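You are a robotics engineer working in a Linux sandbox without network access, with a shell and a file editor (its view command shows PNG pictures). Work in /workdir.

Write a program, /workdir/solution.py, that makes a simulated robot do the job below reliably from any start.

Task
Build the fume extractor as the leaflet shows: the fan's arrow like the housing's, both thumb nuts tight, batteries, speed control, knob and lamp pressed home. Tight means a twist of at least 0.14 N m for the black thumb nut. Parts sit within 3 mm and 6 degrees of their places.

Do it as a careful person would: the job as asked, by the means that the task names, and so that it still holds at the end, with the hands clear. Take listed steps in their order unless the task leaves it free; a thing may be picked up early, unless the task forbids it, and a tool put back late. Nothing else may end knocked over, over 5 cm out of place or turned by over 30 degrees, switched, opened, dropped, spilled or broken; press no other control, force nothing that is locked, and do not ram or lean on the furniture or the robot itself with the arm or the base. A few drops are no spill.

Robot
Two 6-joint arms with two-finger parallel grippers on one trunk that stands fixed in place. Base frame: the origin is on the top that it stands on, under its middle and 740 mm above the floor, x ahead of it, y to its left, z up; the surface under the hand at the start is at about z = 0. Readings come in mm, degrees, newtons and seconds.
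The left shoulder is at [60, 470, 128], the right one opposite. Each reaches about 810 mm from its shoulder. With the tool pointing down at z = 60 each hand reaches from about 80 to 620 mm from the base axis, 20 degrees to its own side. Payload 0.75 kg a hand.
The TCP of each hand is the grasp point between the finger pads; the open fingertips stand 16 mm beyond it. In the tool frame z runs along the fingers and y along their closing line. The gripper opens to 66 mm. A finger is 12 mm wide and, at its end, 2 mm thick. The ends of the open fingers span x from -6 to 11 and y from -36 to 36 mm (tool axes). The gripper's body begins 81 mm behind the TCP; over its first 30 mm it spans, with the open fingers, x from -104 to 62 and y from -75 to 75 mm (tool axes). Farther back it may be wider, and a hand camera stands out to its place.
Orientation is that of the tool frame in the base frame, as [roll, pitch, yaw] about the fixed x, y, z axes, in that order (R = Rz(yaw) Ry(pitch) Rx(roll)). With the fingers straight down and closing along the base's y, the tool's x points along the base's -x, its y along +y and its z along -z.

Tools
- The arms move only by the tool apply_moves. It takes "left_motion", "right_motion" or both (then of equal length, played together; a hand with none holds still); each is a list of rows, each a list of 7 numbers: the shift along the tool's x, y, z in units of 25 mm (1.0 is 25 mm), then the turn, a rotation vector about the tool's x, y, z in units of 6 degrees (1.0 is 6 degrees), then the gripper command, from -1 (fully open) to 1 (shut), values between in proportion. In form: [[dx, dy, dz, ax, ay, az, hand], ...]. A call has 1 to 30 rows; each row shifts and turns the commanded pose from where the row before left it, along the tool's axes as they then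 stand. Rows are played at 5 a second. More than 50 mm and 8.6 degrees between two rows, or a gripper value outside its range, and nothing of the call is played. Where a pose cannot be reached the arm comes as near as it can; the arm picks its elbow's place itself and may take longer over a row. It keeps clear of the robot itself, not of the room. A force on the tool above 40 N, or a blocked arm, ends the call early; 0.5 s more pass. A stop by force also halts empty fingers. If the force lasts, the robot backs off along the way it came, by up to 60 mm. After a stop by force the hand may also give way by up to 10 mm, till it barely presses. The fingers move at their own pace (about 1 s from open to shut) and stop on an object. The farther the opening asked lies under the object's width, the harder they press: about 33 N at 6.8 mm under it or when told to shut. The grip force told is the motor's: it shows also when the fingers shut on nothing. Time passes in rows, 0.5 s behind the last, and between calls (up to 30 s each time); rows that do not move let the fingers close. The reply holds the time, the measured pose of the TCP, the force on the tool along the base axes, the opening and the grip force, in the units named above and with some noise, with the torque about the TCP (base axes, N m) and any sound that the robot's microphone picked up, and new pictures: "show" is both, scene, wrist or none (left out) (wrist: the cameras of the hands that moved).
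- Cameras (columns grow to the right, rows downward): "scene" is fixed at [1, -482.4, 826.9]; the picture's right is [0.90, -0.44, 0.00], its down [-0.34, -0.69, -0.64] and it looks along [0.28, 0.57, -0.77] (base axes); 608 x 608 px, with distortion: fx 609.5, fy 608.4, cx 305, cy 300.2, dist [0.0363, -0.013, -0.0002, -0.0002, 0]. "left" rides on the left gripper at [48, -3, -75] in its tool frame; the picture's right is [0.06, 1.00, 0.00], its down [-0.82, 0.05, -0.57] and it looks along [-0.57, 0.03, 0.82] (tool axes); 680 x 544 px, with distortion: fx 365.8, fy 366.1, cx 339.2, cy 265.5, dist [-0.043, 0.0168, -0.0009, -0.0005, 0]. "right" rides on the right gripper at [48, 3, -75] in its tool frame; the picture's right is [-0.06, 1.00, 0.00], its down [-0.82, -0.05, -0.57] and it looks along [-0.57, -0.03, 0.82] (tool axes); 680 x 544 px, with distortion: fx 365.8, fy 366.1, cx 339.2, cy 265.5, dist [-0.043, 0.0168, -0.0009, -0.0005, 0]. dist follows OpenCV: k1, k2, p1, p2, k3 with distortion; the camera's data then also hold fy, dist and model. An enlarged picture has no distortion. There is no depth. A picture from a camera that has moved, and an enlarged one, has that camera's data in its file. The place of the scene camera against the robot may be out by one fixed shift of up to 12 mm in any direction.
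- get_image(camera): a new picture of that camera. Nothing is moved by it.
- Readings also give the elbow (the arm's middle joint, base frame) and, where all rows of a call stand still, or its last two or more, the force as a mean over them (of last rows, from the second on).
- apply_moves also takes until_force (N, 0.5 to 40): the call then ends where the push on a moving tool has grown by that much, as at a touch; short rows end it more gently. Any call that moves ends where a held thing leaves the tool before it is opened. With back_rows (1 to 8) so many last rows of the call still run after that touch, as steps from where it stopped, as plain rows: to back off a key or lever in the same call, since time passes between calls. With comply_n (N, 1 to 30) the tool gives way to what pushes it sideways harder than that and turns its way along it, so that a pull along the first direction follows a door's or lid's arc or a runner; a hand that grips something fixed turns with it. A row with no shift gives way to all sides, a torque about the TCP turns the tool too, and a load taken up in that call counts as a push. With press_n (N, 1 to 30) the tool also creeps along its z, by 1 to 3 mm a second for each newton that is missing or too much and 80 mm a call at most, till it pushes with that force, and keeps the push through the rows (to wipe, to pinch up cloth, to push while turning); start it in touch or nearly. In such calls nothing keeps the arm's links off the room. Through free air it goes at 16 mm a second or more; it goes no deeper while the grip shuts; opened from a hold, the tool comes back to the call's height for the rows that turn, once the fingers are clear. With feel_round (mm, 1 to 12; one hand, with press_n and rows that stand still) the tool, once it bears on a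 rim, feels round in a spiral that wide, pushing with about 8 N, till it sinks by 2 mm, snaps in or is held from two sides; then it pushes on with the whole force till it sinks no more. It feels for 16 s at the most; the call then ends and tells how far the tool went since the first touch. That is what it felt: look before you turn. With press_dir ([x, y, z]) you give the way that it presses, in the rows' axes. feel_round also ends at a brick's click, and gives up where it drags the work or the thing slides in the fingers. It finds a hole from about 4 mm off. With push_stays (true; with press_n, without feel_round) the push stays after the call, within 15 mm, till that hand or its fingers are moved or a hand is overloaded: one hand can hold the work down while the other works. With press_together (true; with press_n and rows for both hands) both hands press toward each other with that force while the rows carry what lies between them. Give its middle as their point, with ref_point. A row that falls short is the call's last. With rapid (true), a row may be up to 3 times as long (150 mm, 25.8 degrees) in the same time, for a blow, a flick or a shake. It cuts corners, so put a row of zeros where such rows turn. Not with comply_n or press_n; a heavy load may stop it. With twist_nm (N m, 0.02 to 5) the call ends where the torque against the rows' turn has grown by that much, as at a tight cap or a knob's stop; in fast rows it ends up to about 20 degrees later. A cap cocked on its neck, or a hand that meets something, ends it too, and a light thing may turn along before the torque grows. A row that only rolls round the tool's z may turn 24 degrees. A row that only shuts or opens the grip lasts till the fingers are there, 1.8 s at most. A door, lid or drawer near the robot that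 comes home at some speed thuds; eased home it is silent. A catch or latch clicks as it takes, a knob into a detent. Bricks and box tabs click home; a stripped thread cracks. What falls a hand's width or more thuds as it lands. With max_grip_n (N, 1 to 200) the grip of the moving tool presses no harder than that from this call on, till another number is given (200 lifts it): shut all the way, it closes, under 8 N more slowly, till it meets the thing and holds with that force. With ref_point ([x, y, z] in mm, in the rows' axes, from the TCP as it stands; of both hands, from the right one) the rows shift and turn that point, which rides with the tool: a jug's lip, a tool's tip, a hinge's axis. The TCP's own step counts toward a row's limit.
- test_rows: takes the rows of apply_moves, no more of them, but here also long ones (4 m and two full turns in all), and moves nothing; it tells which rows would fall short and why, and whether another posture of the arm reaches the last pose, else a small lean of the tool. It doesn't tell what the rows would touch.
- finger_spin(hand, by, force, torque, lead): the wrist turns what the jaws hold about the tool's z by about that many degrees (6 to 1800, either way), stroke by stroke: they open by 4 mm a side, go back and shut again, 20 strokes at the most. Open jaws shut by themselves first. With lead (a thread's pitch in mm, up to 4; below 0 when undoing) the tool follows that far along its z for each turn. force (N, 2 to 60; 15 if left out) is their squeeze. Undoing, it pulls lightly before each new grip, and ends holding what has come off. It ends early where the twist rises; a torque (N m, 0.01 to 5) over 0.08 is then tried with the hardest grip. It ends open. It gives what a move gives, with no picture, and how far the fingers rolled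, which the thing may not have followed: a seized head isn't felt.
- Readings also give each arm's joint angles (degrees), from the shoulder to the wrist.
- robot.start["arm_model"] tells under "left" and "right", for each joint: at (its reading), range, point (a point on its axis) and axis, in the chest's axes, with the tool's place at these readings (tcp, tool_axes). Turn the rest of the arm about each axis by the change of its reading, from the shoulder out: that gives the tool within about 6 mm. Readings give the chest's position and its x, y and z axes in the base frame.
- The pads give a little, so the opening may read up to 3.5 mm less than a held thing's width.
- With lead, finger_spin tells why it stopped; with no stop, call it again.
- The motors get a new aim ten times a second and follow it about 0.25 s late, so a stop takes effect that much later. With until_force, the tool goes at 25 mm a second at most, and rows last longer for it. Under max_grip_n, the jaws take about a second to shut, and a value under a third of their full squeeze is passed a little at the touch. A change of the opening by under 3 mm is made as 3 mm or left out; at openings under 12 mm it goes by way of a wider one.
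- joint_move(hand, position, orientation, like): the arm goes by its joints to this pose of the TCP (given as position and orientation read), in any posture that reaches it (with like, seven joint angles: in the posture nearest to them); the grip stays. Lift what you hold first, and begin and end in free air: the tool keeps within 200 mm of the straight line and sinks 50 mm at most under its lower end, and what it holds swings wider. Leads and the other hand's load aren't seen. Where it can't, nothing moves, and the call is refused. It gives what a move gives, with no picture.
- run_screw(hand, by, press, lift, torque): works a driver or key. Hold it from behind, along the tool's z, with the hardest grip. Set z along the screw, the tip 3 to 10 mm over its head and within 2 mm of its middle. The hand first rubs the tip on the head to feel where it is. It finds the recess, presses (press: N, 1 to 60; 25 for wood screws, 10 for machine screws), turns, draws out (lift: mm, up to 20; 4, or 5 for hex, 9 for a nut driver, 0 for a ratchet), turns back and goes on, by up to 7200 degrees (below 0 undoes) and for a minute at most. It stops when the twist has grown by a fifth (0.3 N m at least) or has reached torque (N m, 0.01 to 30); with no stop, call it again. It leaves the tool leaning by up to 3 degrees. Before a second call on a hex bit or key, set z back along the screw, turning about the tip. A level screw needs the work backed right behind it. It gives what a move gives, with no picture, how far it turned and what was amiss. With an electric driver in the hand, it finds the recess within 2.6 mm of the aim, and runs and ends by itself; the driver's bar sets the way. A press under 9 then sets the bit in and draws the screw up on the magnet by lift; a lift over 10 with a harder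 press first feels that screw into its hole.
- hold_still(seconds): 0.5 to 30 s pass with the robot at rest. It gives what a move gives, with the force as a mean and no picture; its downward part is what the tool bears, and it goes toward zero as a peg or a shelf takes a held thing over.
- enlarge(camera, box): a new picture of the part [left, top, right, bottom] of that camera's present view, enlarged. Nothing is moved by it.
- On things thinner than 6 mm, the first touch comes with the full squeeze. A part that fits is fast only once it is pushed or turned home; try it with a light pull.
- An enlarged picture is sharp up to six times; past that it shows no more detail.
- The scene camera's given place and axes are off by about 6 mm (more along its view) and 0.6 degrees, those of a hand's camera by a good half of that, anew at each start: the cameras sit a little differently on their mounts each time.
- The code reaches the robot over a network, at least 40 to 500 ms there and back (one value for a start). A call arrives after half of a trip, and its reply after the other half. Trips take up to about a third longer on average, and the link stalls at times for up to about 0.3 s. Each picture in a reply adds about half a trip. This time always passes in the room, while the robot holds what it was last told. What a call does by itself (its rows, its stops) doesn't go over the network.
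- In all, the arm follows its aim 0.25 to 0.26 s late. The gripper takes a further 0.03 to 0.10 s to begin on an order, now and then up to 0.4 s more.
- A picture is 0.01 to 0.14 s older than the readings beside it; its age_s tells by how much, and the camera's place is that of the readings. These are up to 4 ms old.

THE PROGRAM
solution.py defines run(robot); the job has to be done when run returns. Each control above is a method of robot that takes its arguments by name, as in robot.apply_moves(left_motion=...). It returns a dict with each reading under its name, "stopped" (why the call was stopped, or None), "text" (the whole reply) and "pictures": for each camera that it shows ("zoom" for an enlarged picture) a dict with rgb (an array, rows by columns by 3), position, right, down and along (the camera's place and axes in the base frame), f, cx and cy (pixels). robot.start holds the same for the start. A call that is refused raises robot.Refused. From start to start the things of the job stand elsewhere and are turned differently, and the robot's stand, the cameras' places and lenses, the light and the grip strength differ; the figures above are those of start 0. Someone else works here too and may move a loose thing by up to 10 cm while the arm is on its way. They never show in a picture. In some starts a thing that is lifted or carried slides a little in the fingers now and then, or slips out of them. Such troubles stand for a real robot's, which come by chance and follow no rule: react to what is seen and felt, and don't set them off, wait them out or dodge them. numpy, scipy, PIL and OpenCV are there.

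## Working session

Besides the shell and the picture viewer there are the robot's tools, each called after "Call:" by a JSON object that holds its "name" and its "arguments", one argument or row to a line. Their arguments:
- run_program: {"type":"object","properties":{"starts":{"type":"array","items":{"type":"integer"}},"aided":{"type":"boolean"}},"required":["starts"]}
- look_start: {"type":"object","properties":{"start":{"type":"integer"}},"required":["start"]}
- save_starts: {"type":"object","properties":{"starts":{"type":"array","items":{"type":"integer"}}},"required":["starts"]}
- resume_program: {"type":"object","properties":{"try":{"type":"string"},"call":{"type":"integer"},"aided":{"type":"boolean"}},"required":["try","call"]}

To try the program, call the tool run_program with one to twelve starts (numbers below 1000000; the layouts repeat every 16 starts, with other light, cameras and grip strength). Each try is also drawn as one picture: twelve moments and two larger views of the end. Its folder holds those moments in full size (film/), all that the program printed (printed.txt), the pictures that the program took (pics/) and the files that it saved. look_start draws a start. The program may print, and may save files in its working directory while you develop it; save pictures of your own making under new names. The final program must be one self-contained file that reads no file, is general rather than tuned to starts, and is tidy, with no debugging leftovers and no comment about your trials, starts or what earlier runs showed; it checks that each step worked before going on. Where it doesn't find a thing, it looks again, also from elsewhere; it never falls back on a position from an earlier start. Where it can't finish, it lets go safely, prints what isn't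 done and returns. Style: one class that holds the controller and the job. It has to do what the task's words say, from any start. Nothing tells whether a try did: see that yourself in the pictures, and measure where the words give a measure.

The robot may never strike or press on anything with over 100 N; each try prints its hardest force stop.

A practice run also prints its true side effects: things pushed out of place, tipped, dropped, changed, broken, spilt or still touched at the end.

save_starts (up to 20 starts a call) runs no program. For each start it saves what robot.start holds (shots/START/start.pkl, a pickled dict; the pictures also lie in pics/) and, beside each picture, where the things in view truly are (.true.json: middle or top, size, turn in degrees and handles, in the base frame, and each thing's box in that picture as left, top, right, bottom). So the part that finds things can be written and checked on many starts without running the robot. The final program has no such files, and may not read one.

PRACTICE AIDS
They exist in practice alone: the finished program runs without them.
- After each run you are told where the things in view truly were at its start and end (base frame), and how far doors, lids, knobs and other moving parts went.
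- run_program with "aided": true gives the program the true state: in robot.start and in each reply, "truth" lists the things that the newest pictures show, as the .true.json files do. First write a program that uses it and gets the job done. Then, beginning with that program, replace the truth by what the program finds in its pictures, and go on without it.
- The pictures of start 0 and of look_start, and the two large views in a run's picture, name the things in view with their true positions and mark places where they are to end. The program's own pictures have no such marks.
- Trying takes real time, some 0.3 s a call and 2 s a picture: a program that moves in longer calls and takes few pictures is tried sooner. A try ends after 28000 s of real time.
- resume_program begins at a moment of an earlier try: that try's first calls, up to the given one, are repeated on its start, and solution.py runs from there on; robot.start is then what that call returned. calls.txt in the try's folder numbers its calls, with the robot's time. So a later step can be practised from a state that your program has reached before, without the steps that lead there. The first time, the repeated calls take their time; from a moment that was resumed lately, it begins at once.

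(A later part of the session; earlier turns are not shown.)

```bash
cd /workdir && cat src/75_inventory.py src/80_planning.py src/86_sliding.py
```

```text
    # ------------------------------------------------------------ keeping track of the parts

    def inventory(self, views):
        """Finds the parts: first those that stand in the holders, then the loose ones."""
        self.parts = [Record(kind=kind, pose=None, fitted=False, origin=None) for kind, _ in STEPS]
        for kind, (x, y, _) in zip((FAN, CARBON, PLEATED, FLEECE, GRILLE, GRILLE), HOLDERS):
            next(part for part in self.parts if part.kind is kind and part.pose is None).pose = pose((x, y, HOLDER_FLOOR))
        for part in [part for part in self.parts if part.pose is not None]:
            self.find_at(views, part, part.pose)
        order = [LID, PLEATED, CARBON, BATTERY, LAMP, KNOB, FAN, FLEECE, CONTROL, GRILLE, NUT]
        for part in sorted(self.parts, key=lambda part: order.index(part.kind)):
            if part.pose is None:
                self.find_in(views, part, [self.ground], 0.5)

    def find_in(self, views, part, floors, certain=1.0):
        """Searches views for a part; a find that is not certain has to be borne out by a closer look."""
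        others = self.bodies(part)
        results = [result for floor in floors for result in search(views, part.kind, others, floor)]
        for result in sorted(results, key=lambda result: -result.quality)[:3]:
            part.pose = result.pose
            with contextlib.suppress(Trouble):
                if (result.quality > certain and (part.kind is not NUT or part.pose[2, 2] > 0.99)
                        or result.quality > 0.15 and self.examine(part)):
                    return True
        part.pose = None
        return False

    def relocate(self, views, part):
        """Measures a loose part's pose from views of about where it is; tells whether it is there."""
        kind, others = part.kind, self.bodies(part)
        place, starts = carry(part.pose, kind.middle), [part.pose]
        level = max(carry(part.pose, kind.form.corners)[:, 2].min(), 0)
        for view in views:
            view.novel = ~explained(view, others)
            starts += guesses(view, kind, place, level if level > BOARD.top + 5 else None, 2)
        result = max((locate(views, kind, start, others, (12, 6, 3)) for start in starts), key=lambda r: r.quality)
        found = result.quality > 0.42 or result.belief > 0.62
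        if found:
            part.pose = nearest_twin(kind, result.pose, part.pose, kind.lookalikes)
        return found

    def examine(self, part):
        place, views = carry(part.pose, part.kind.middle), []
        for _ in range(2):
            views.append(self.look_at(place, views, part, distance=np.add((130, 200), part.kind.radius), slant=(0, 35)))
        return self.relocate(views, part)

    def recover(self, part, seat):
        """Looks for a part around the place where it was last known, then farther and farther from there."""
        place = np.zeros(3) if part.pose is None else carry(part.pose, part.kind.middle)
        hints = [where for where in (seat, shifted(seat, 5 * Z), part.origin) if where is not None]
        part.pose, views = None, []
        tops = heights_at(self.maps(), 3 * (part.kind.radius > 50), SEARCH_GRID)
        floors = [self.ground, np.where(tops > self.ground + 4, tops, np.nan)]
        for radius in (110, 110, 250, 900, 900):
            need = 1.0 * (np.linalg.norm((WORK_AREA - place)[:, :2], axis=1) < radius)
            for arm in sorted(self.arms, key=lambda arm: np.linalg.norm(arm.shoulder[:3, 3] - place)):
                fresh = self.scan(arm, need, 3 if radius < 200 else 6)
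                views = views[-12:] + fresh
                if fresh and (any(self.find_at(views, part, hint) for hint in hints) or self.find_in(views, part, floors)):
                    return
        raise Trouble(f"the {part.kind.name} can't be found")

    def find_at(self, views, part, where):
        """Tells whether views show a part at a pose that it is likely to have."""
        others = self.bodies(part)
        views = views_of(views, part.kind, carry(where, part.kind.middle) + 0.3 * part.kind.size * Z, others, 3)
        result = judged(views, part.kind, where, others, [1, 1, 1, 1, 1, 1], (4, 3)) if len(views) > 1 else None
        part.pose = result.pose if result and (result.quality > 0.3 or result.belief > 0.55) else None
        return part.pose is not None

    def read_arrow(self, part, views=()):
        """Makes sure which way round the fan lies, from its arrow and the label on its hub."""
        place, others, views = carry(part.pose, part.kind.middle), self.bodies(part), list(views)
        for _ in range(6):
            if views:
                part.pose, lead = arrow_turn(views, part.kind, part.pose, others)
                if lead > 40:
                    return
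            views.append(self.look_at(place, views, part, distance=(170, 260), slant=(20, 55)))
        raise Lost("the fan's arrow can't be seen", part)

    # ------------------------------------------------------------ planning

    def seat(self, step):
        return self.housing @ pose(STEPS[step][1])

    def awkwardness(self, arm, tools, openings, maps, rise=30.0):
        """A cost for each tool pose: infinite if the arm can't get there or the gripper has no room."""
        low, high = self.joints_for(arm, tools), self.joints_for(arm, shifted(tools, Z * rise))
        spare = np.where(np.abs(high - low).max(1) < 70, np.minimum(leeway(low), leeway(high)), -1)
        room = np.full(len(tools), -1.0)
        for opening in set(openings):
            some = (openings == opening) & (spare > 1)
            room[some] = sum(share * clearance(maps, tools[some], *gripper_points(opening + more)).clip(-99, 6)
                             for more, share in ((0, 0.75), (9, 0.02)))
        cost = (3 * (np.arccos(-tools[:, 2, 2].clip(-1, 1)) / (30 * RAD)) ** 2 + 40 / np.maximum(spare, 1)
                + 12 / (1 + np.maximum(room, 0)) + (low[:, 3] / 45) ** 2 + (low[:, 5] / 110) ** 2)
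        return np.where(room > 0, cost, np.inf)

    def easiest(self, paths, opening, maps):
        """Of some paths of the tool, the easiest one with the arm for it; None if there is none."""
        tools = paths.reshape(-1, 4, 4)
        costs = np.array([
            self.awkwardness(arm, tools, np.full(len(tools), opening), maps).reshape(paths.shape[:2]).max(1)
            + np.where(np.ptp(self.joints_for(arm, paths)[..., 5], axis=1) < 180, 0, np.inf) for arm in self.arms])
        side, path = np.unravel_index(costs.argmin(), costs.shape)
        return Record(arm=self.arms[side], tools=paths[path], cost=costs.min()) if np.isfinite(costs.min()) else None

    def grasps_at(self, arm, kind, where, maps, seating=False, wanted=True):
        """For each grasp of a part at a pose: its cost (infinite if it can't be done) and the tool's pose."""
        costs, best = np.full(len(kind.tools), np.inf), np.zeros((len(kind.tools), 4, 4))
        lies = where @ kind.twins
        up = np.einsum("tj,gjk->tgk", lies[:, 2, :3], kind.tools[:, :3, :3])
        twin, grasp = np.nonzero((np.abs(up[..., 1]) < 0.42) & (up[..., 2] < -np.cos(66 * RAD)) & wanted)
        tools = lies[twin] @ kind.tools[grasp]
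        cost = kind.costs[grasp] + 60 * np.abs(tools[:, 2, 1]) + self.awkwardness(
            arm, tools, kind.widths[grasp] + (4 if seating else 7), maps, kind.entry + 3 if seating else 30)
        for i in np.argsort(-cost):
            costs[grasp[i]], best[grasp[i]] = cost[i], tools[i]
        return costs, best

    @staticmethod
    def free_spots(kind, maps, count=14):
        """Places on flat ground with room for a part, spread over the work area."""
        grid = np.stack(np.meshgrid(np.arange(-300.0, 150, 5), np.arange(-400.0, 400, 5)), -1)
        flat = (np.abs(heights_at(maps, 1, grid) - ground_level(grid)) < 1) & (
            np.abs(inside_board(grid[..., 0], grid[..., 1])) > 5)
        room = ndimage.distance_transform_edt(flat) * 5 - kind.radius
        worth = np.where(room > 4, np.minimum(room, 35) - np.abs(grid[..., 1]) / 20, -np.inf)
        spots = []
        while len(spots) < count and worth.max() > -np.inf:
            spots.append(grid.reshape(-1, 2)[worth.argmax()])
            worth[np.linalg.norm(grid - spots[-1], axis=-1) < 70] = -np.inf
        return spots

    def plan(self, part, step, whim=0.0, aside=False):
        """The first move of the easiest way to get a part to the seat of a step, directly or by setting it down
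        between. A move aside always sets it down. Whim varies the choice after a failure."""
        kind, seat = part.kind, self.seat(step)
        now, later = self.maps(part), self.maps(part, STEPS[:step] if aside else ())
        poses = [part.pose, seat]
        tables = [[self.grasps_at(arm, kind, part.pose, now) for arm in self.arms],
                  [self.grasps_at(arm, kind, seat, later, True) for arm in self.arms]]
        bias = whim * self.random.random((len(self.arms), len(kind.tools)))
        costs = np.array([[cost for cost, _ in row] for row in tables]) + bias
        if np.isfinite(costs[0].min()) and (aside or (costs[0] + costs[1]).min() > MOVE_COST + 25):
            rests = [spin @ rest for rest in kind.rests[:kind.stands]
                     for spin in spins(360 if kind.round and abs(rest[2, 2]) > 0.99 else 30)]
            poses += [set_down(kind, rest, spot) for spot in self.free_spots(kind, later) for rest in rests]
            wanted = (kind.costs == 0) | (costs[0].min(0) < costs[0].min() + 6) | np.isfinite(costs[1]).any(0)
            tables += [[self.grasps_at(arm, kind, where, later, wanted=wanted) for arm in self.arms]
                       for where in poses[2:]]
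            costs = np.array([[cost for cost, _ in row] for row in tables]) + bias
        rest_of_way = np.where(np.arange(len(poses)) == 1, 0, np.inf)
        for _ in range(4):
            onward = (costs + rest_of_way[:, None, None])[1:]
            totals = costs + onward.min(0) + MOVE_COST
            rest_of_way[2:] = totals[2:].min((1, 2))
        onward[0] += np.inf if aside else 0
        totals = costs[0] + onward.min(0)
        if not np.isfinite(totals.min()):
            return None
        side, grasp = np.unravel_index(totals.argmin(), totals.shape)
        target = 1 + onward[:, side, grasp].argmin()
        pick, place = (tables[i][side][1][grasp] for i in (0, target))
        return Record(cost=totals.min(), arm=self.arms[side], part=part, width=kind.widths[grasp], pick=pick,
                      seating=target == 1, goal=place @ inverse(pick) @ part.pose)

    def within_grasp(self, kind, where, maps):
        return min(self.grasps_at(arm, kind, where, maps)[0].min() for arm in self.arms) < 30
    # ------------------------------------------------------------ moving things that can't be grasped

    def slide_plan(self, part, goal, maps):
        """How two fingertips on top of a part can slide it to a pose, if nothing is in its way."""
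        kind = part.kind
        middle = carry(part.pose, kind.middle)
        step = difference(goal, part.pose, middle)
        stages = [nudged(np.eye(4), step * share, middle) for share in np.linspace(0, 1, 16)]
        outline = carry(part.pose, kind.form.points)
        floor = max(outline[:, 2].min(), BOARD.top) + 2
        if heights_at(maps, 0, np.array([carry(stage, outline) for stage in stages[2:]])).max() > floor:
            return None
        opening = np.clip(1.6 * np.linalg.norm((outline - middle)[:, :2], axis=1).mean() - 22, 0, 50)
        touch = pose((*middle[:2], outline[:, 2].max()))
        tools = np.array([touch @ spin @ turned(180 * Y) @ pose(-TIP) for spin in spins(15)])
        plan = self.easiest(np.array(stages)[None, ::3] @ tools[:, None], opening, maps)
        return plan and Record(**vars(plan), opening=opening, goal=goal)

    def slide(self, part, plan):
        arm = self.use(plan.arm)
        arm.opening = plan.opening
        self.travel(arm, self.within_reach(arm, shifted(plan.tools[0], 18 * Z)))
        self.glide(arm, shifted(plan.tools[0], 4 * Z), 6.0)
        self.push(arm, plan.tools[0], 3.0, rows=1, speed=3.0)
        self.follow(arm, paced(self.joints_for(arm, plan.tools), 7.0, 3.0), still=2, learn=False, press_n=5.0)
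        part.pose = plan.goal
        self.lift(arm, 25.0)
        if not self.examine(part):
            raise Lost(f"the {part.kind.name} did not slide as meant", part)

    def tip_plan(self, y, maps):
        """How the fingertips can tip a flat fan up over the board's near edge, at some place along it."""
        edge, touch = np.array([BOARD.x0, y, BOARD.top]), np.array([-80.0, 0, 16.5 - BOARD.top])
        if heights_at(maps, 2, edge + np.array([(x, v, 0) for x in range(-80, 30, 5) for v in range(-40, 41, 5)])
                      ).max() > BOARD.top:
            return None
        angles = np.linspace(0, 95, 20)
        tips = edge + np.array([turn(Y * angle) @ touch for angle in angles])
        paths = [[pose(tip, turn(Y * (angle / 4 - 18)) @ turn(180 * X)) @ pose(-TIP - 5.5 * X)
                  for tip, angle in zip(tips, angles)]]
        plan = self.easiest(np.array(paths), 40.0, maps)
        return plan and Record(**vars(plan), edge=edge, pushes=unit(edge - tips))

    def tip_up(self, part, plan):
        arm = self.use(plan.arm)
        arm.opening = 40.0
        behind = carry(part.pose, part.kind.form.corners)[:, 0].min() - (BOARD.x0 - 80) - 7
        start = shifted(plan.tools[0], X * behind)
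        self.travel(arm, self.within_reach(arm, shifted(start, 25 * Z)))
        self.look(arm)
        self.glide(arm, start, 7.0)
        self.settle(arm, start, within=1.2, tries=3)
        self.glide(arm, plan.tools[0], 4.0, learn=False)
        rows = np.r_[0, 0, 0, np.arange(len(plan.tools))]
        forces = plan.pushes[rows] * np.minimum(4 + 3 * np.arange(len(rows)), 13)[:, None]
        self.follow(arm, self.joints_for(arm, plan.tools[rows]), still=2, press=np.c_[forces, 0 * forces])
        self.relax(arm)
        part.pose = nudged(shifted(part.pose, -X * (behind + 7)), np.r_[0, 0, 0, 90 * Y], plan.edge)
        self.lift(arm, 25.0)
        if not self.examine(part):
            raise Lost("the fan did not stand up", part)

    def stand_up(self, part):
        """A fan that lies flat is too wide for the fingers: it is slid to the board's edge and tipped up over it."""
        maps, middle = self.maps(part), carry(part.pose, part.kind.middle)
        askew = (np.arctan2(part.pose[1, 0], part.pose[0, 0]) / RAD + 45) % 90 - 45
        plan = self.tip_plan(middle[1], maps)
        if plan and abs(askew) < 9 and -62 < middle[0] - BOARD.x0 < -36:
            return self.tip_up(part, plan)
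        for y in sorted(np.arange(-330.0, 331, 10), key=lambda y: abs(y - middle[1])):
            goal = set_down(part.kind, turned(-askew * Z) @ part.pose, np.array([BOARD.x0 - 49, y]))
            plan = all(self.tip_plan(y + off, maps) for off in (-12, 12)) and self.slide_plan(part, goal, maps)
            if plan:
                return self.slide(part, plan)
        raise Trouble("the fan lies flat where it can't be stood up")

    def shove(self, part):
        """Slides a part that can't be grasped where it lies to a place nearby where it can."""
        kind, maps, middle = part.kind, self.maps(part), carry(part.pose, part.kind.middle)
        lie = levelled(kind, part.pose)
        for distance, heading in itertools.product((25, 45, 70, 100), self.random.permutation(spins(30))):
            goal = set_down(kind, lie, middle + distance * heading[:3, 0])
            outline = carry(goal, kind.form.points)
            if (heights_at(maps, 1, outline).max() < outline[:, 2].min() + 1 and goal[2, 3] < lie[2, 3] + 1
                    and self.within_grasp(kind, goal, maps)):
                plan = self.slide_plan(part, goal, maps)
                if plan:
                    return self.slide(part, plan)
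        raise Lost(f"the {kind.name} lies where it can't be grasped", part)
```

```bash
cd /workdir && cat src/87_fitting.py src/90_job.py src/99_end.py; cat dev/common.py dev/full.py
```

```text
    # ------------------------------------------------------------ fitting
    # Seats are given in the housing's frame here, since each look may find the housing shifted.

    def height_over(self, arm, seat):
        return (self.tool(arm) @ arm.held.in_hand)[2, 3] - seat[2, 3]

    def line_up(self, arm, seat, learn=True):
        """Brings the held part to a pose as exactly as the arm can."""
        held = arm.held
        self.glide(arm, self.housing @ seat @ inverse(held.in_hand), 8.0, learn=learn)
        self.sight_load(arm)
        place = nearest_twin(held.part.kind, self.housing @ seat, self.tool(arm) @ held.in_hand)
        self.settle(arm, place @ inverse(held.in_hand), place[:3, 3], within=0.55, tries=6)

    def enter(self, arm, seat, tries=9):
        """Lowers the held part into the guides of its seat; where it meets a rim, it tries again beside."""
        held, kind = arm.held, arm.held.part.kind
        for attempt in range(tries):
            above = shifted(seat, Z * (kind.entry + 3) + spiral(attempt))
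            self.line_up(arm, above, learn=attempt == 0)
            self.push(arm, self.housing @ shifted(above, -10 * Z) @ inverse(held.in_hand), 2.0, rows=1, speed=3.0)
            if kind.round:
                self.sight_load(arm)
            if self.height_over(arm, seat) < kind.entry - (4.5 if kind is NUT else 3):
                return
        raise Trouble(f"the {kind.name} does not go into its seat")

    def lower(self, arm, seat):
        """Lowers the held part along its guides, a little at a time so that a jam builds up no great force."""
        jams = 0
        while jams < 3:
            wanted = max(self.height_over(arm, seat) - 15, -1)
            self.push(arm, self.housing @ shifted(seat, Z * wanted) @ inverse(arm.held.in_hand), 4.0, rows=1, speed=10.0)
            if self.height_over(arm, seat) > wanted + 8:
                jams += 1
                self.line_up(arm, shifted(seat, Z * (self.height_over(arm, seat) + 4)), learn=False)
            elif wanted < 0:
                return
        raise Trouble(f"the {arm.held.part.kind.name} jams on the way into its seat")

    def press(self, arm, force, rows=10):
        """Presses straight down with a force."""
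        self.regain_aim(arm)
        down = -self.tool(arm)[2, :3]
        return self.send(arm, np.tile(arm.aim, (rows, 1)), press_n=force, press_dir=down.tolist())

    def insert(self, arm, seat):
        """Puts the held part into its seat and lets go of it."""
        kind = arm.held.part.kind
        seat = inverse(self.housing) @ self.bring(arm, seat, kind.entry + 16)
        self.heard.clear()
        self.enter(arm, seat)
        if kind is not NUT:
            self.lower(arm, seat)
        if kind in PUSH_FITS and not self.snapped():
            self.press(arm, 14.0)
        self.relax(arm)
        self.release(arm)

    def snapped(self):
        return any("snap" in sound for sound in self.heard)

    def gauge(self, part, step, views):
        """Measures from the side how high a part stands over its seat."""
        kind, views = part.kind, list(views)
        for attempt in range(6):
            if attempt or not views:
                views.append(self.look_at(carry(self.seat(step), kind.form.high * Z), views, part,
                                          distance=(150, 230), slant=(22, 48)))
            seat, others = nearest_twin(kind, self.seat(step), part.pose), self.bodies(part)
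            heights = {0, 4, 8, round(np.clip(part.pose[2, 3] - seat[2, 3], 0, None) / 4) * 4}
            results = [judged(views[-3:], kind, shifted(seat, Z * height), others, [0.5, 0.5, 3, 1, 1, 1])
                       for height in heights]
            best = max((result for result in results if result.pose[2, 3] > seat[2, 3] - 2.5),
                       key=lambda result: result.belief, default=Record(belief=0.0))
            if best.belief > (0.33 if kind is FAN else 0.5) and best.information[2, 2] > 22:
                part.pose = best.pose
                return best.pose[2, 3] - seat[2, 3]
            if attempt > 1 and best.belief < 0.3:
                break
        raise Lost(f"the {kind.name} is not in its seat", part)

    def press_down(self, part, force):
        """Presses on top of a part with the fingertips, which straddle the speed control's shaft."""
        top, opening = (26.0, 15.0) if part.kind is CONTROL else (part.kind.form.high[2], 0.0)
        touch = pose(part.pose[:3, 3] + top * Z)
        tools = [touch @ spin @ turned((180 + lean) * Y) @ pose(-TIP) for spin in spins(15) for lean in (0, 9, -9, 18, -18)]
        plan = self.easiest(np.array(tools)[:, None], opening, self.maps(part))
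        if not plan:
            raise Trouble(f"there is no room to press the {part.kind.name}")
        arm, tool = self.use(plan.arm), plan.tools[0]
        arm.opening = opening
        self.travel(arm, self.within_reach(arm, shifted(tool, 22 * Z)))
        self.look(arm)
        self.glide(arm, shifted(tool, 4 * Z), 7.0)
        self.settle(arm, shifted(tool, 4 * Z), touch[:3, 3], within=1.0, tries=3)
        self.push(arm, shifted(tool, -Z), 5.0, rows=2, speed=3.0)
        self.press(arm, force)
        self.lift(arm, 25.0)

    def press_home(self, part, step, height):
        """Presses on a part till it is down in its seat, where a push fit is heard to snap in."""
        snaps = part.kind in PUSH_FITS
        for _ in range(3):
            if height < 2 and (self.snapped() or not snaps):
                return
            self.press_down(part, 30.0 if snaps else 10.0)
            height = self.gauge(part, step, [])
        if height > (2 if self.snapped() or not snaps else 0.8):
            raise Trouble(f"the {part.kind.name} does not go home")

    def stroke(self, arm, axis, end, pace=8.3, **options):
        """Rolls the hand about a nut's axis, which passes through the middle of the pads; tells whether it met a twist."""
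        start = turn_vector(inverse(axis) @ self.tool(arm))[2]
        angles = np.linspace(start, end, 2 + int(abs(end - start) / pace))[1:]
        path = self.joints_for(arm, np.array([axis @ turned(Z * angle) @ pose(-NUT_GRIP) for angle in angles]))
        return self.follow(arm, path, learn=False, **options)["stopped"] is not None

    def tighten(self, part, step):
        """Turns a nut down its stud stroke by stroke, till a fresh grip finds it tight from the start."""
        upright = pose((0, 0, 5.0), turn(180 * Y))
        tools = np.array([[self.seat(step) @ upright @ spin @ pose(-NUT_GRIP)] for spin in spins(30)])
        plan = self.easiest(tools, 36.0, self.maps(part))
        if not plan:
            raise Trouble("there is no room to turn the thumb nut")
        arm, stopped, tight = self.use(plan.arm), False, False
        upright = upright @ turned(-Z * self.joints_for(arm, self.seat(step) @ upright @ pose(-NUT_GRIP))[5])
        first = upright @ turned(-STROKE * Z) @ pose(-NUT_GRIP)
        arm.opening = 38.0
        self.travel(arm, self.within_reach(arm, shifted(self.seat(step) @ first, 24 * Z)))
        self.look(arm)
        axis, tool = self.seat(step) @ upright, self.seat(step) @ first
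        self.settle(arm, shifted(tool, 18 * Z), within=1.2, tries=3)
        self.glide(arm, tool, 6.0)
        for _ in range(16):
            if self.settle(arm, tool, axis[:3, 3], within=1.1, tries=4) > 3.5:
                raise Trouble("the fingers do not get to the thumb nut")
            self.set_opening(arm, 0, max_grip_n=TURNING_GRIP)
            if abs(arm.width - 20.5) > 2.5:
                raise Lost("the thumb nut is not on its stud", part)
            bearing = np.tile(np.r_[-3 * Z, 0, 0, 0], (30, 1))
            if stopped:
                stopped = tight = self.stroke(arm, axis, 30 - STROKE, 2.0, press=bearing, twist_nm=TWIST + 0.03)
            else:
                stopped = self.stroke(arm, axis, STROKE, press=bearing, twist_nm=TWIST)
            self.set_opening(arm, 38.0, max_grip_n=200)
            if tight or self.stroke(arm, axis, -STROKE, twist_nm=TWIST):
                break
            arm.aim = None
        self.lift(arm, 30.0)
        if not tight or self.gauge(part, step, []) > 1.5:
            raise Trouble("the thumb nut is not tight")

    # ------------------------------------------------------------ the job

    @staticmethod
    def in_guides(part, seat):
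        miss = difference(nearest_twin(part.kind, part.pose, seat), seat)
        return np.linalg.norm(miss[:2]) < 4 and -4 < miss[2] < part.kind.entry - 2 and np.linalg.norm(miss[3:]) < 10

    def carry_out(self, move):
        """Picks a part up and seats it or sets it down; returns a view of the result."""
        self.pick(move)
        (self.insert if move.seating else self.put_down)(move.arm, move.goal)
        return self.look(move.arm)

    def advance(self, step, whim):
        """Does the next thing that a step of the leaflet needs; tells whether the step is done."""
        kind, seat = STEPS[step][0], self.seat(step)
        parts = [part for part in self.parts if part.kind is kind and not part.fitted]
        if all(part.pose is None for part in parts):
            self.recover(parts[0], seat)
        parts, views = [part for part in parts if part.pose is not None], []
        if kind is FAN and abs(parts[0].pose[2, 1]) > 0.8:
            self.stand_up(parts[0])
            return False
        if kind is FAN:
            self.read_arrow(parts[0])
        part = next((part for part in parts if self.in_guides(part, seat)), None)
        if part is None:
            move = min(filter(None, (self.plan(part, step, whim) for part in parts)), key=lambda m: m.cost, default=None)
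            if move is None:
                self.shove(parts[0])
                return False
            part, views = move.part, [self.carry_out(move)]
            if not move.seating:
                self.confirm(part, views)
                return False
        height = self.gauge(part, step, views)
        if kind is FAN:
            self.read_arrow(part, views)
            if not self.in_guides(part, seat):
                raise Trouble("the fan's arrow points the wrong way")
        if kind is NUT:
            self.tighten(part, step)
        else:
            self.press_home(part, step, height)
        part.fitted = True
        return True

    def confirm(self, part, views):
        """Measures where a part has come to rest that was set down."""
        result = locate(views, part.kind, levelled(part.kind, part.pose), self.bodies(part), (10, 6, 3))
        if result.belief > 0.55:
            part.pose = nearest_twin(part.kind, result.pose, part.pose, part.kind.lookalikes)
        elif not self.examine(part):
            raise Lost(f"the {part.kind.name} did not stay where it was put", part)

    def make_way(self, step, whim):
        """Moves a part aside that the parts fitted before it would put out of reach."""
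        part = self.parts[step]
        if part.pose is None:
            self.recover(part, self.seat(step))
        if not self.within_grasp(part.kind, part.pose, self.maps(part, STEPS[:step])):
            move = self.plan(part, step, whim, aside=True)
            if move:
                self.confirm(part, [self.carry_out(move)])
        return True

    def back_off(self):
        """Puts back what is held, and opens and lifts a hand that is down among the things."""
        for arm in self.arms:
            if arm.held:
                self.relax(arm)
                self.lift(arm, 25.0)
                self.put_down(arm, arm.held.part.origin)
            elif self.headroom(arm, self.joints(arm)[None])[0] < 25:
                self.relax(arm)
                self.set_opening(arm, max(arm.opening, arm.width + 8), max_grip_n=200)
                self.lift(arm, 40.0)

    def persist(self, action, step, failures=8):
        """Repeats an action till it reports success; after a failure it backs off, finds what was lost and
        varies its choices."""
        failed, lost, trouble = 0, None, None
        for _ in range(30):
            try:
                if trouble:
                    self.back_off()
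                if lost:
                    self.recover(lost, self.seat(step))
                lost = trouble = None
                if action(step, 6.0 * failed):
                    return
            except (Trouble, self.robot.Refused) as error:
                failed, trouble, lost = failed + 1, error, getattr(error, "part", lost)
                print(f"{STEPS[step][0].name}: {error}")
                if failed == failures:
                    break
        raise Trouble(f"the {STEPS[step][0].name} could not be fitted")

    def withdraw(self):
        """Lets go and takes both hands well clear."""
        self.back_off()
        for arm in self.arms:
            arm.opening = OPEN
            self.travel(arm, PARK)

    def build(self):
        done = 0
        try:
            self.inventory(self.survey())
            for step in range(len(STEPS)):
                if STEPS[step][0] in (NUT, *PUSH_FITS):
                    with contextlib.suppress(Trouble):
                        self.persist(self.make_way, step, 3)
            for step in range(len(STEPS)):
                self.persist(self.advance, step)
                done += 1
            print("The fume extractor is built.")
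        except (Trouble, self.robot.Refused) as error:
            print(f"Stopped: {error}. Not done:", ", ".join(kind.name for kind, _ in STEPS[done:]))
        for _ in range(3):
            with contextlib.suppress(Trouble, self.robot.Refused):
                return self.withdraw()


def run(robot):
    Builder(robot).build()


import pickle, time, io, os, sys, traceback
np.set_printoptions(precision=2, suppress=True, linewidth=200)
KINDS = {k.name: k for k, _ in STEPS}
NOTES = None; LIMIT = 2600
def note(*a):
    print(f'[{ROBOT.n} {ROBOT.clock:.0f}s]', *a, file=NOTES, flush=True)
class Logged:
    def __init__(s, robot): s.r = robot; s.start = robot.start; s.Refused = robot.Refused; s.log = []; s.n = 0; s.clock = robot.start.get('clock', 0)
    def __getattr__(s, name):
        def call(**k):
            r = getattr(s.r, name)(**k); s.n += 1; s.clock = r.get('clock', s.clock); s.last = r
            s.log.append((name, k, {a: b for a, b in r.items() if a != 'pictures'}))
            if r.get('stopped'): note('   STOP', name, r['stopped'])
            extra = [l for l in r.get('text', '').split('\n') if not l.startswith(('clock', 'left_', 'right_', 'chest', 'left joints', 'right joints', 'stops so far'))]
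            if any(extra): note('   TEXT', ' / '.join(extra)[:400])
            if s.clock > LIMIT: raise SystemExit
            return r
        return call
def slim(v): return Record(**{**vars(v), 'smooth': None, 'slopes': None, 'masks': None, 'ground': None, 'novel': None})
class P(pickle.Pickler):
    def persistent_id(s, o):
        if isinstance(o, Record):
            for n, k in KINDS.items():
                if o is k: return ('k', n)
                if o is k.form: return ('f', n)
        if isinstance(o, np.ndarray) and o.ndim == 3 and o.size > 500000:
            return ('i', cv2.imencode('.png', o)[1].tobytes()) if o.dtype == np.uint8 else ('n', 0)
        if isinstance(o, np.ndarray) and o.ndim == 2 and o.size > 200000: return ('n', 0)
class U(pickle.Unpickler):
    def persistent_load(s, p):
        return None if p[0] == 'n' else cv2.imdecode(np.frombuffer(p[1], np.uint8), 1) if p[0] == 'i' else KINDS[p[1]] if p[0] == 'k' else KINDS[p[1]].form
    def find_class(s, m, n): return globals()[n] if 'run_path' in m else super().find_class(m, n)
def thaw(path):
    n, state = U(open(path, 'rb')).load()
    for v in state.get('recent', []): v.smooth = cv2.GaussianBlur(v.rgb.astype(np.float32), (0, 0), .7)
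    return n, state
def checkpoint(b, tag='', full=False):
    state = {k: v for k, v in vars(b).items() if k != 'robot' and not callable(v)}
    state['cached_maps'] = (None, None)
    state.pop('last_view', 0)
    P(open(f'ck{ROBOT.n}.pkl', 'wb')).dump((ROBOT.n, state)); note('CHECKPOINT', tag)
def begin(robot, resume=None):
    global ROBOT, NOTES
    ROBOT = Logged(robot); NOTES = open('notes.txt', 'w')
    if resume:
        b = Builder.__new__(Builder); ROBOT.n, state = thaw(resume); vars(b).update(state); b.robot = ROBOT
    else: b = Builder(ROBOT)
    os.makedirs('looks', exist_ok=True)
    def wrap(name, after):
        f = getattr(b, name)
        def g(*a, **k):
            before = {arm.side: (b.tool(arm), arm.held and arm.held.in_hand) for arm in b.arms}
            r = f(*a, **k); after(before, r, *a[:after.__code__.co_argcount - 2]); return r
        setattr(b, name, g)
    def keep(view, bodies):
        im = view.rgb.copy()
        for form, where, c in bodies:
            for u, v in trace(view, form, where, [(f, w) for f, w, _ in bodies if f is not form], 2500).pixels.round().astype(int): im[v, u] = c
        cv2.imwrite(f'looks/{ROBOT.n}.jpg', im[..., ::-1], [1, 92])
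    def everything(): return [(f, w, (255, 0, 255) if f is b.site else (0, 255, 255)) for f, w in b.bodies() if f is not TABLE]
    def looked(before, view, arm):
        b.last_view = view; note('look', arm.side[0], f'{view.score:.2f}', difference(view.tool, before[arm.side][0]), 'H', difference(b.housing, np.eye(4))[[0, 1, 5]]); record_look(b, arm, view, ROBOT.n)
    def loaded(before, r, arm):
        h = arm.held; note('  load', f'{r:.2f}', 'change', difference(h.in_hand, before[arm.side][1], PAD), 'total', difference(h.in_hand, vars(h).setdefault('first', before[arm.side][1]), PAD), 'w', arm.width)
        keep(b.last_view, everything() + [(h.part.kind.form, b.last_view.tool @ h.in_hand, (0, 255, 0))])
    def sighted(before, r, arm, part, *a):
        note('  part', part.kind.name, carry(part.pose, part.kind.middle), 'axis', part.pose[:3, 2]); keep(b.last_view, everything())
    wrap('look', looked); wrap('sight_load', loaded); wrap('sight_part', sighted)
    wrap('settle', lambda before, r, arm, goal, point=None: note('  settle from', difference(before[arm.side][0], goal, point), 'to', difference(b.tool(arm), goal, point)))
    wrap('push', lambda before, r, arm, goal, force, *a: note('  push', force, 'miss', difference(b.tool(arm), goal, carry(goal, arm.held.in_hand[:3, 3] if arm.held else PAD)), 'F', arm.force))
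    wrap('follow', lambda before, r, arm, path, **k: note('  followed', len(path), difference(b.tool(arm), arm.shoulder @ forward(path[-1])), arm.force) if sys._getframe(2).f_code.co_name in ('slide', 'tip_up') else 0)
    wrap('set_opening', lambda before, r, arm, o, *a: note('  opening', round(o, 1), arm.width, 'moved', difference(b.tool(arm), before[arm.side][0])))
    def spy(name, before=None, after=None):
        f = getattr(b, name)
        def g(*a, **k):
            if before: before(*a)
            try: r = f(*a, **k)
            except Exception as e:
                if not getattr(e, 'told', 0): note('TROUBLE in', name, repr(e), [s.name for s in traceback.extract_tb(e.__traceback__) if s.name != 'g'][-4:]); e.told = 1
                raise
            if after: after(r, *a)
            return r
        setattr(b, name, g)
    def where(p): return None if p.pose is None else (carry(p.pose, p.kind.middle).round(1), p.pose[:3, 2])
    def inventoried(r, views):
        for p in b.parts: note('  have', p.kind.name, where(p))
        b.recent = views; checkpoint(b, 'inventory'); b.recent = []
    def gauged(r, part, step, views):
        v = b.last_view; seat = b.seat(step); q = judged([v], part.kind, part.pose, b.bodies(part), [.1] * 6, (3,))
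        note('GAUGE', part.kind.name, f'{r:.1f} q{q.belief:.2f}', difference(nearest_twin(part.kind, part.pose, seat), seat)); b.keep(v)
    def found(r, part, *a):
        note('FOUND', part.kind.name, where(part))
        b.keep(b.last_view)
        checkpoint(b, 'found')
    def searched(r, views, part, *a):
        if getattr(b, 'searching', 0): b.recent = views; checkpoint(b, f'search {part.kind.name} {r}'); b.recent = []
    spy('inventory', after=inventoried); spy('pick', tell); spy('gauge', after=gauged); spy('back_off', lambda: note('BACK OFF'))
    spy('advance', after=lambda r, step, whim: checkpoint(b, f'DONE {step} {STEPS[step][0].name}' if r else f'in {step}')); spy('make_way'); spy('withdraw')
    spy('recover', lambda p, s: (note('RECOVER', p.kind.name, where(p)), setattr(b, 'searching', 1)), found); spy('find_in', after=searched)
    spy('find_at', after=lambda r, views, part, w: r and note('  at hint', part.kind.name))
    spy('confirm', after=lambda r, p, v: (note('  lies', where(p)), b.keep(v[0]))); spy('examine', after=lambda r, p, *a: (note('EXAMINE', p.kind.name, r, where(p)), b.keep(b.last_view)))
    spy('press_down', lambda p, f: note('PRESS DOWN', p.kind.name, f)); spy('stand_up', lambda p: note('STAND UP', where(p))); spy('shove', lambda p: note('SHOVE', where(p)))
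    spy('stroke', after=lambda r, arm, axis, end, *a: note('  stroke to', end, r, 'got', arm.read[5].round(1), 'off', carry(b.tool(arm), NUT_GRIP) - axis[:3, 3], 'T', ROBOT.last[arm.side + '_torque'], 'F', arm.force, 'w', arm.width, ROBOT.last[arm.side + '_gripper_force']))
    b.keep = lambda v: keep(v, everything())
    return b
def end(): pickle.dump(ROBOT.log, open('log.pkl', 'wb')); pickle.dump(LOOKS, open('looks.pkl', 'wb')); note('cpu', round(time.process_time()), 'MB', __import__('resource').getrusage(0).ru_maxrss // 1024)
def tell(m): note('PLAN', m.part.kind.name, m.arm.side, 'w', m.width, 'tilt', round(angle_between(m.pick[:3, 2], -Z)), '->', round(angle_between((m.goal @ inverse(m.part.pose) @ m.pick)[:3, 2], -Z)), 'seat' if m.seating else m.goal[:3, 3], 'cost', round(m.cost))
def which_start(robot):
    def key(s): return np.r_[s['left_position'], s['right_position'], s['pictures']['scene']['position']]
    return int(np.argmin([np.abs(key(pickle.load(open(f'/workdir/shots/{i}/start.pkl', 'rb'))) - key(robot.start)).sum() for i in range(16)]))
LOOKS = []
def record_look(b, arm, view, n):
    f, stack, names = sys._getframe(1), [], None
    while f:
        if f.f_code.co_name not in ('g', 'looked', 'look', '<lambda>', 'go_on', 'persist', 'build', 'run', '<module>'):
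            stack.append(f.f_code.co_name)
            if names is None and 'part' in f.f_locals and f.f_locals['part'] is not None: names = [i for i, p in enumerate(b.parts) if p is f.f_locals['part']]
        f = f.f_back
    LOOKS.append(dict(n=n, side=arm.side, at=view.at, tool=view.tool, opening=arm.held.width if arm.held else arm.width, stack=stack, part=names and names[0], score=view.score,
                      held=arm.held and ([p is arm.held.part for p in b.parts].index(True), arm.held.in_hand), poses=[p.pose for p in b.parts], fitted=[p.fitted for p in b.parts], housing=b.housing))

def run(robot):
    b = begin(robot); note('start', os.getcwd())
    try: b.build()
    except SystemExit: note('FAILED time'); print('FAILED time')
    except Exception: note('CRASH', traceback.format_exc()); raise
    finally: note('END'); end()
```

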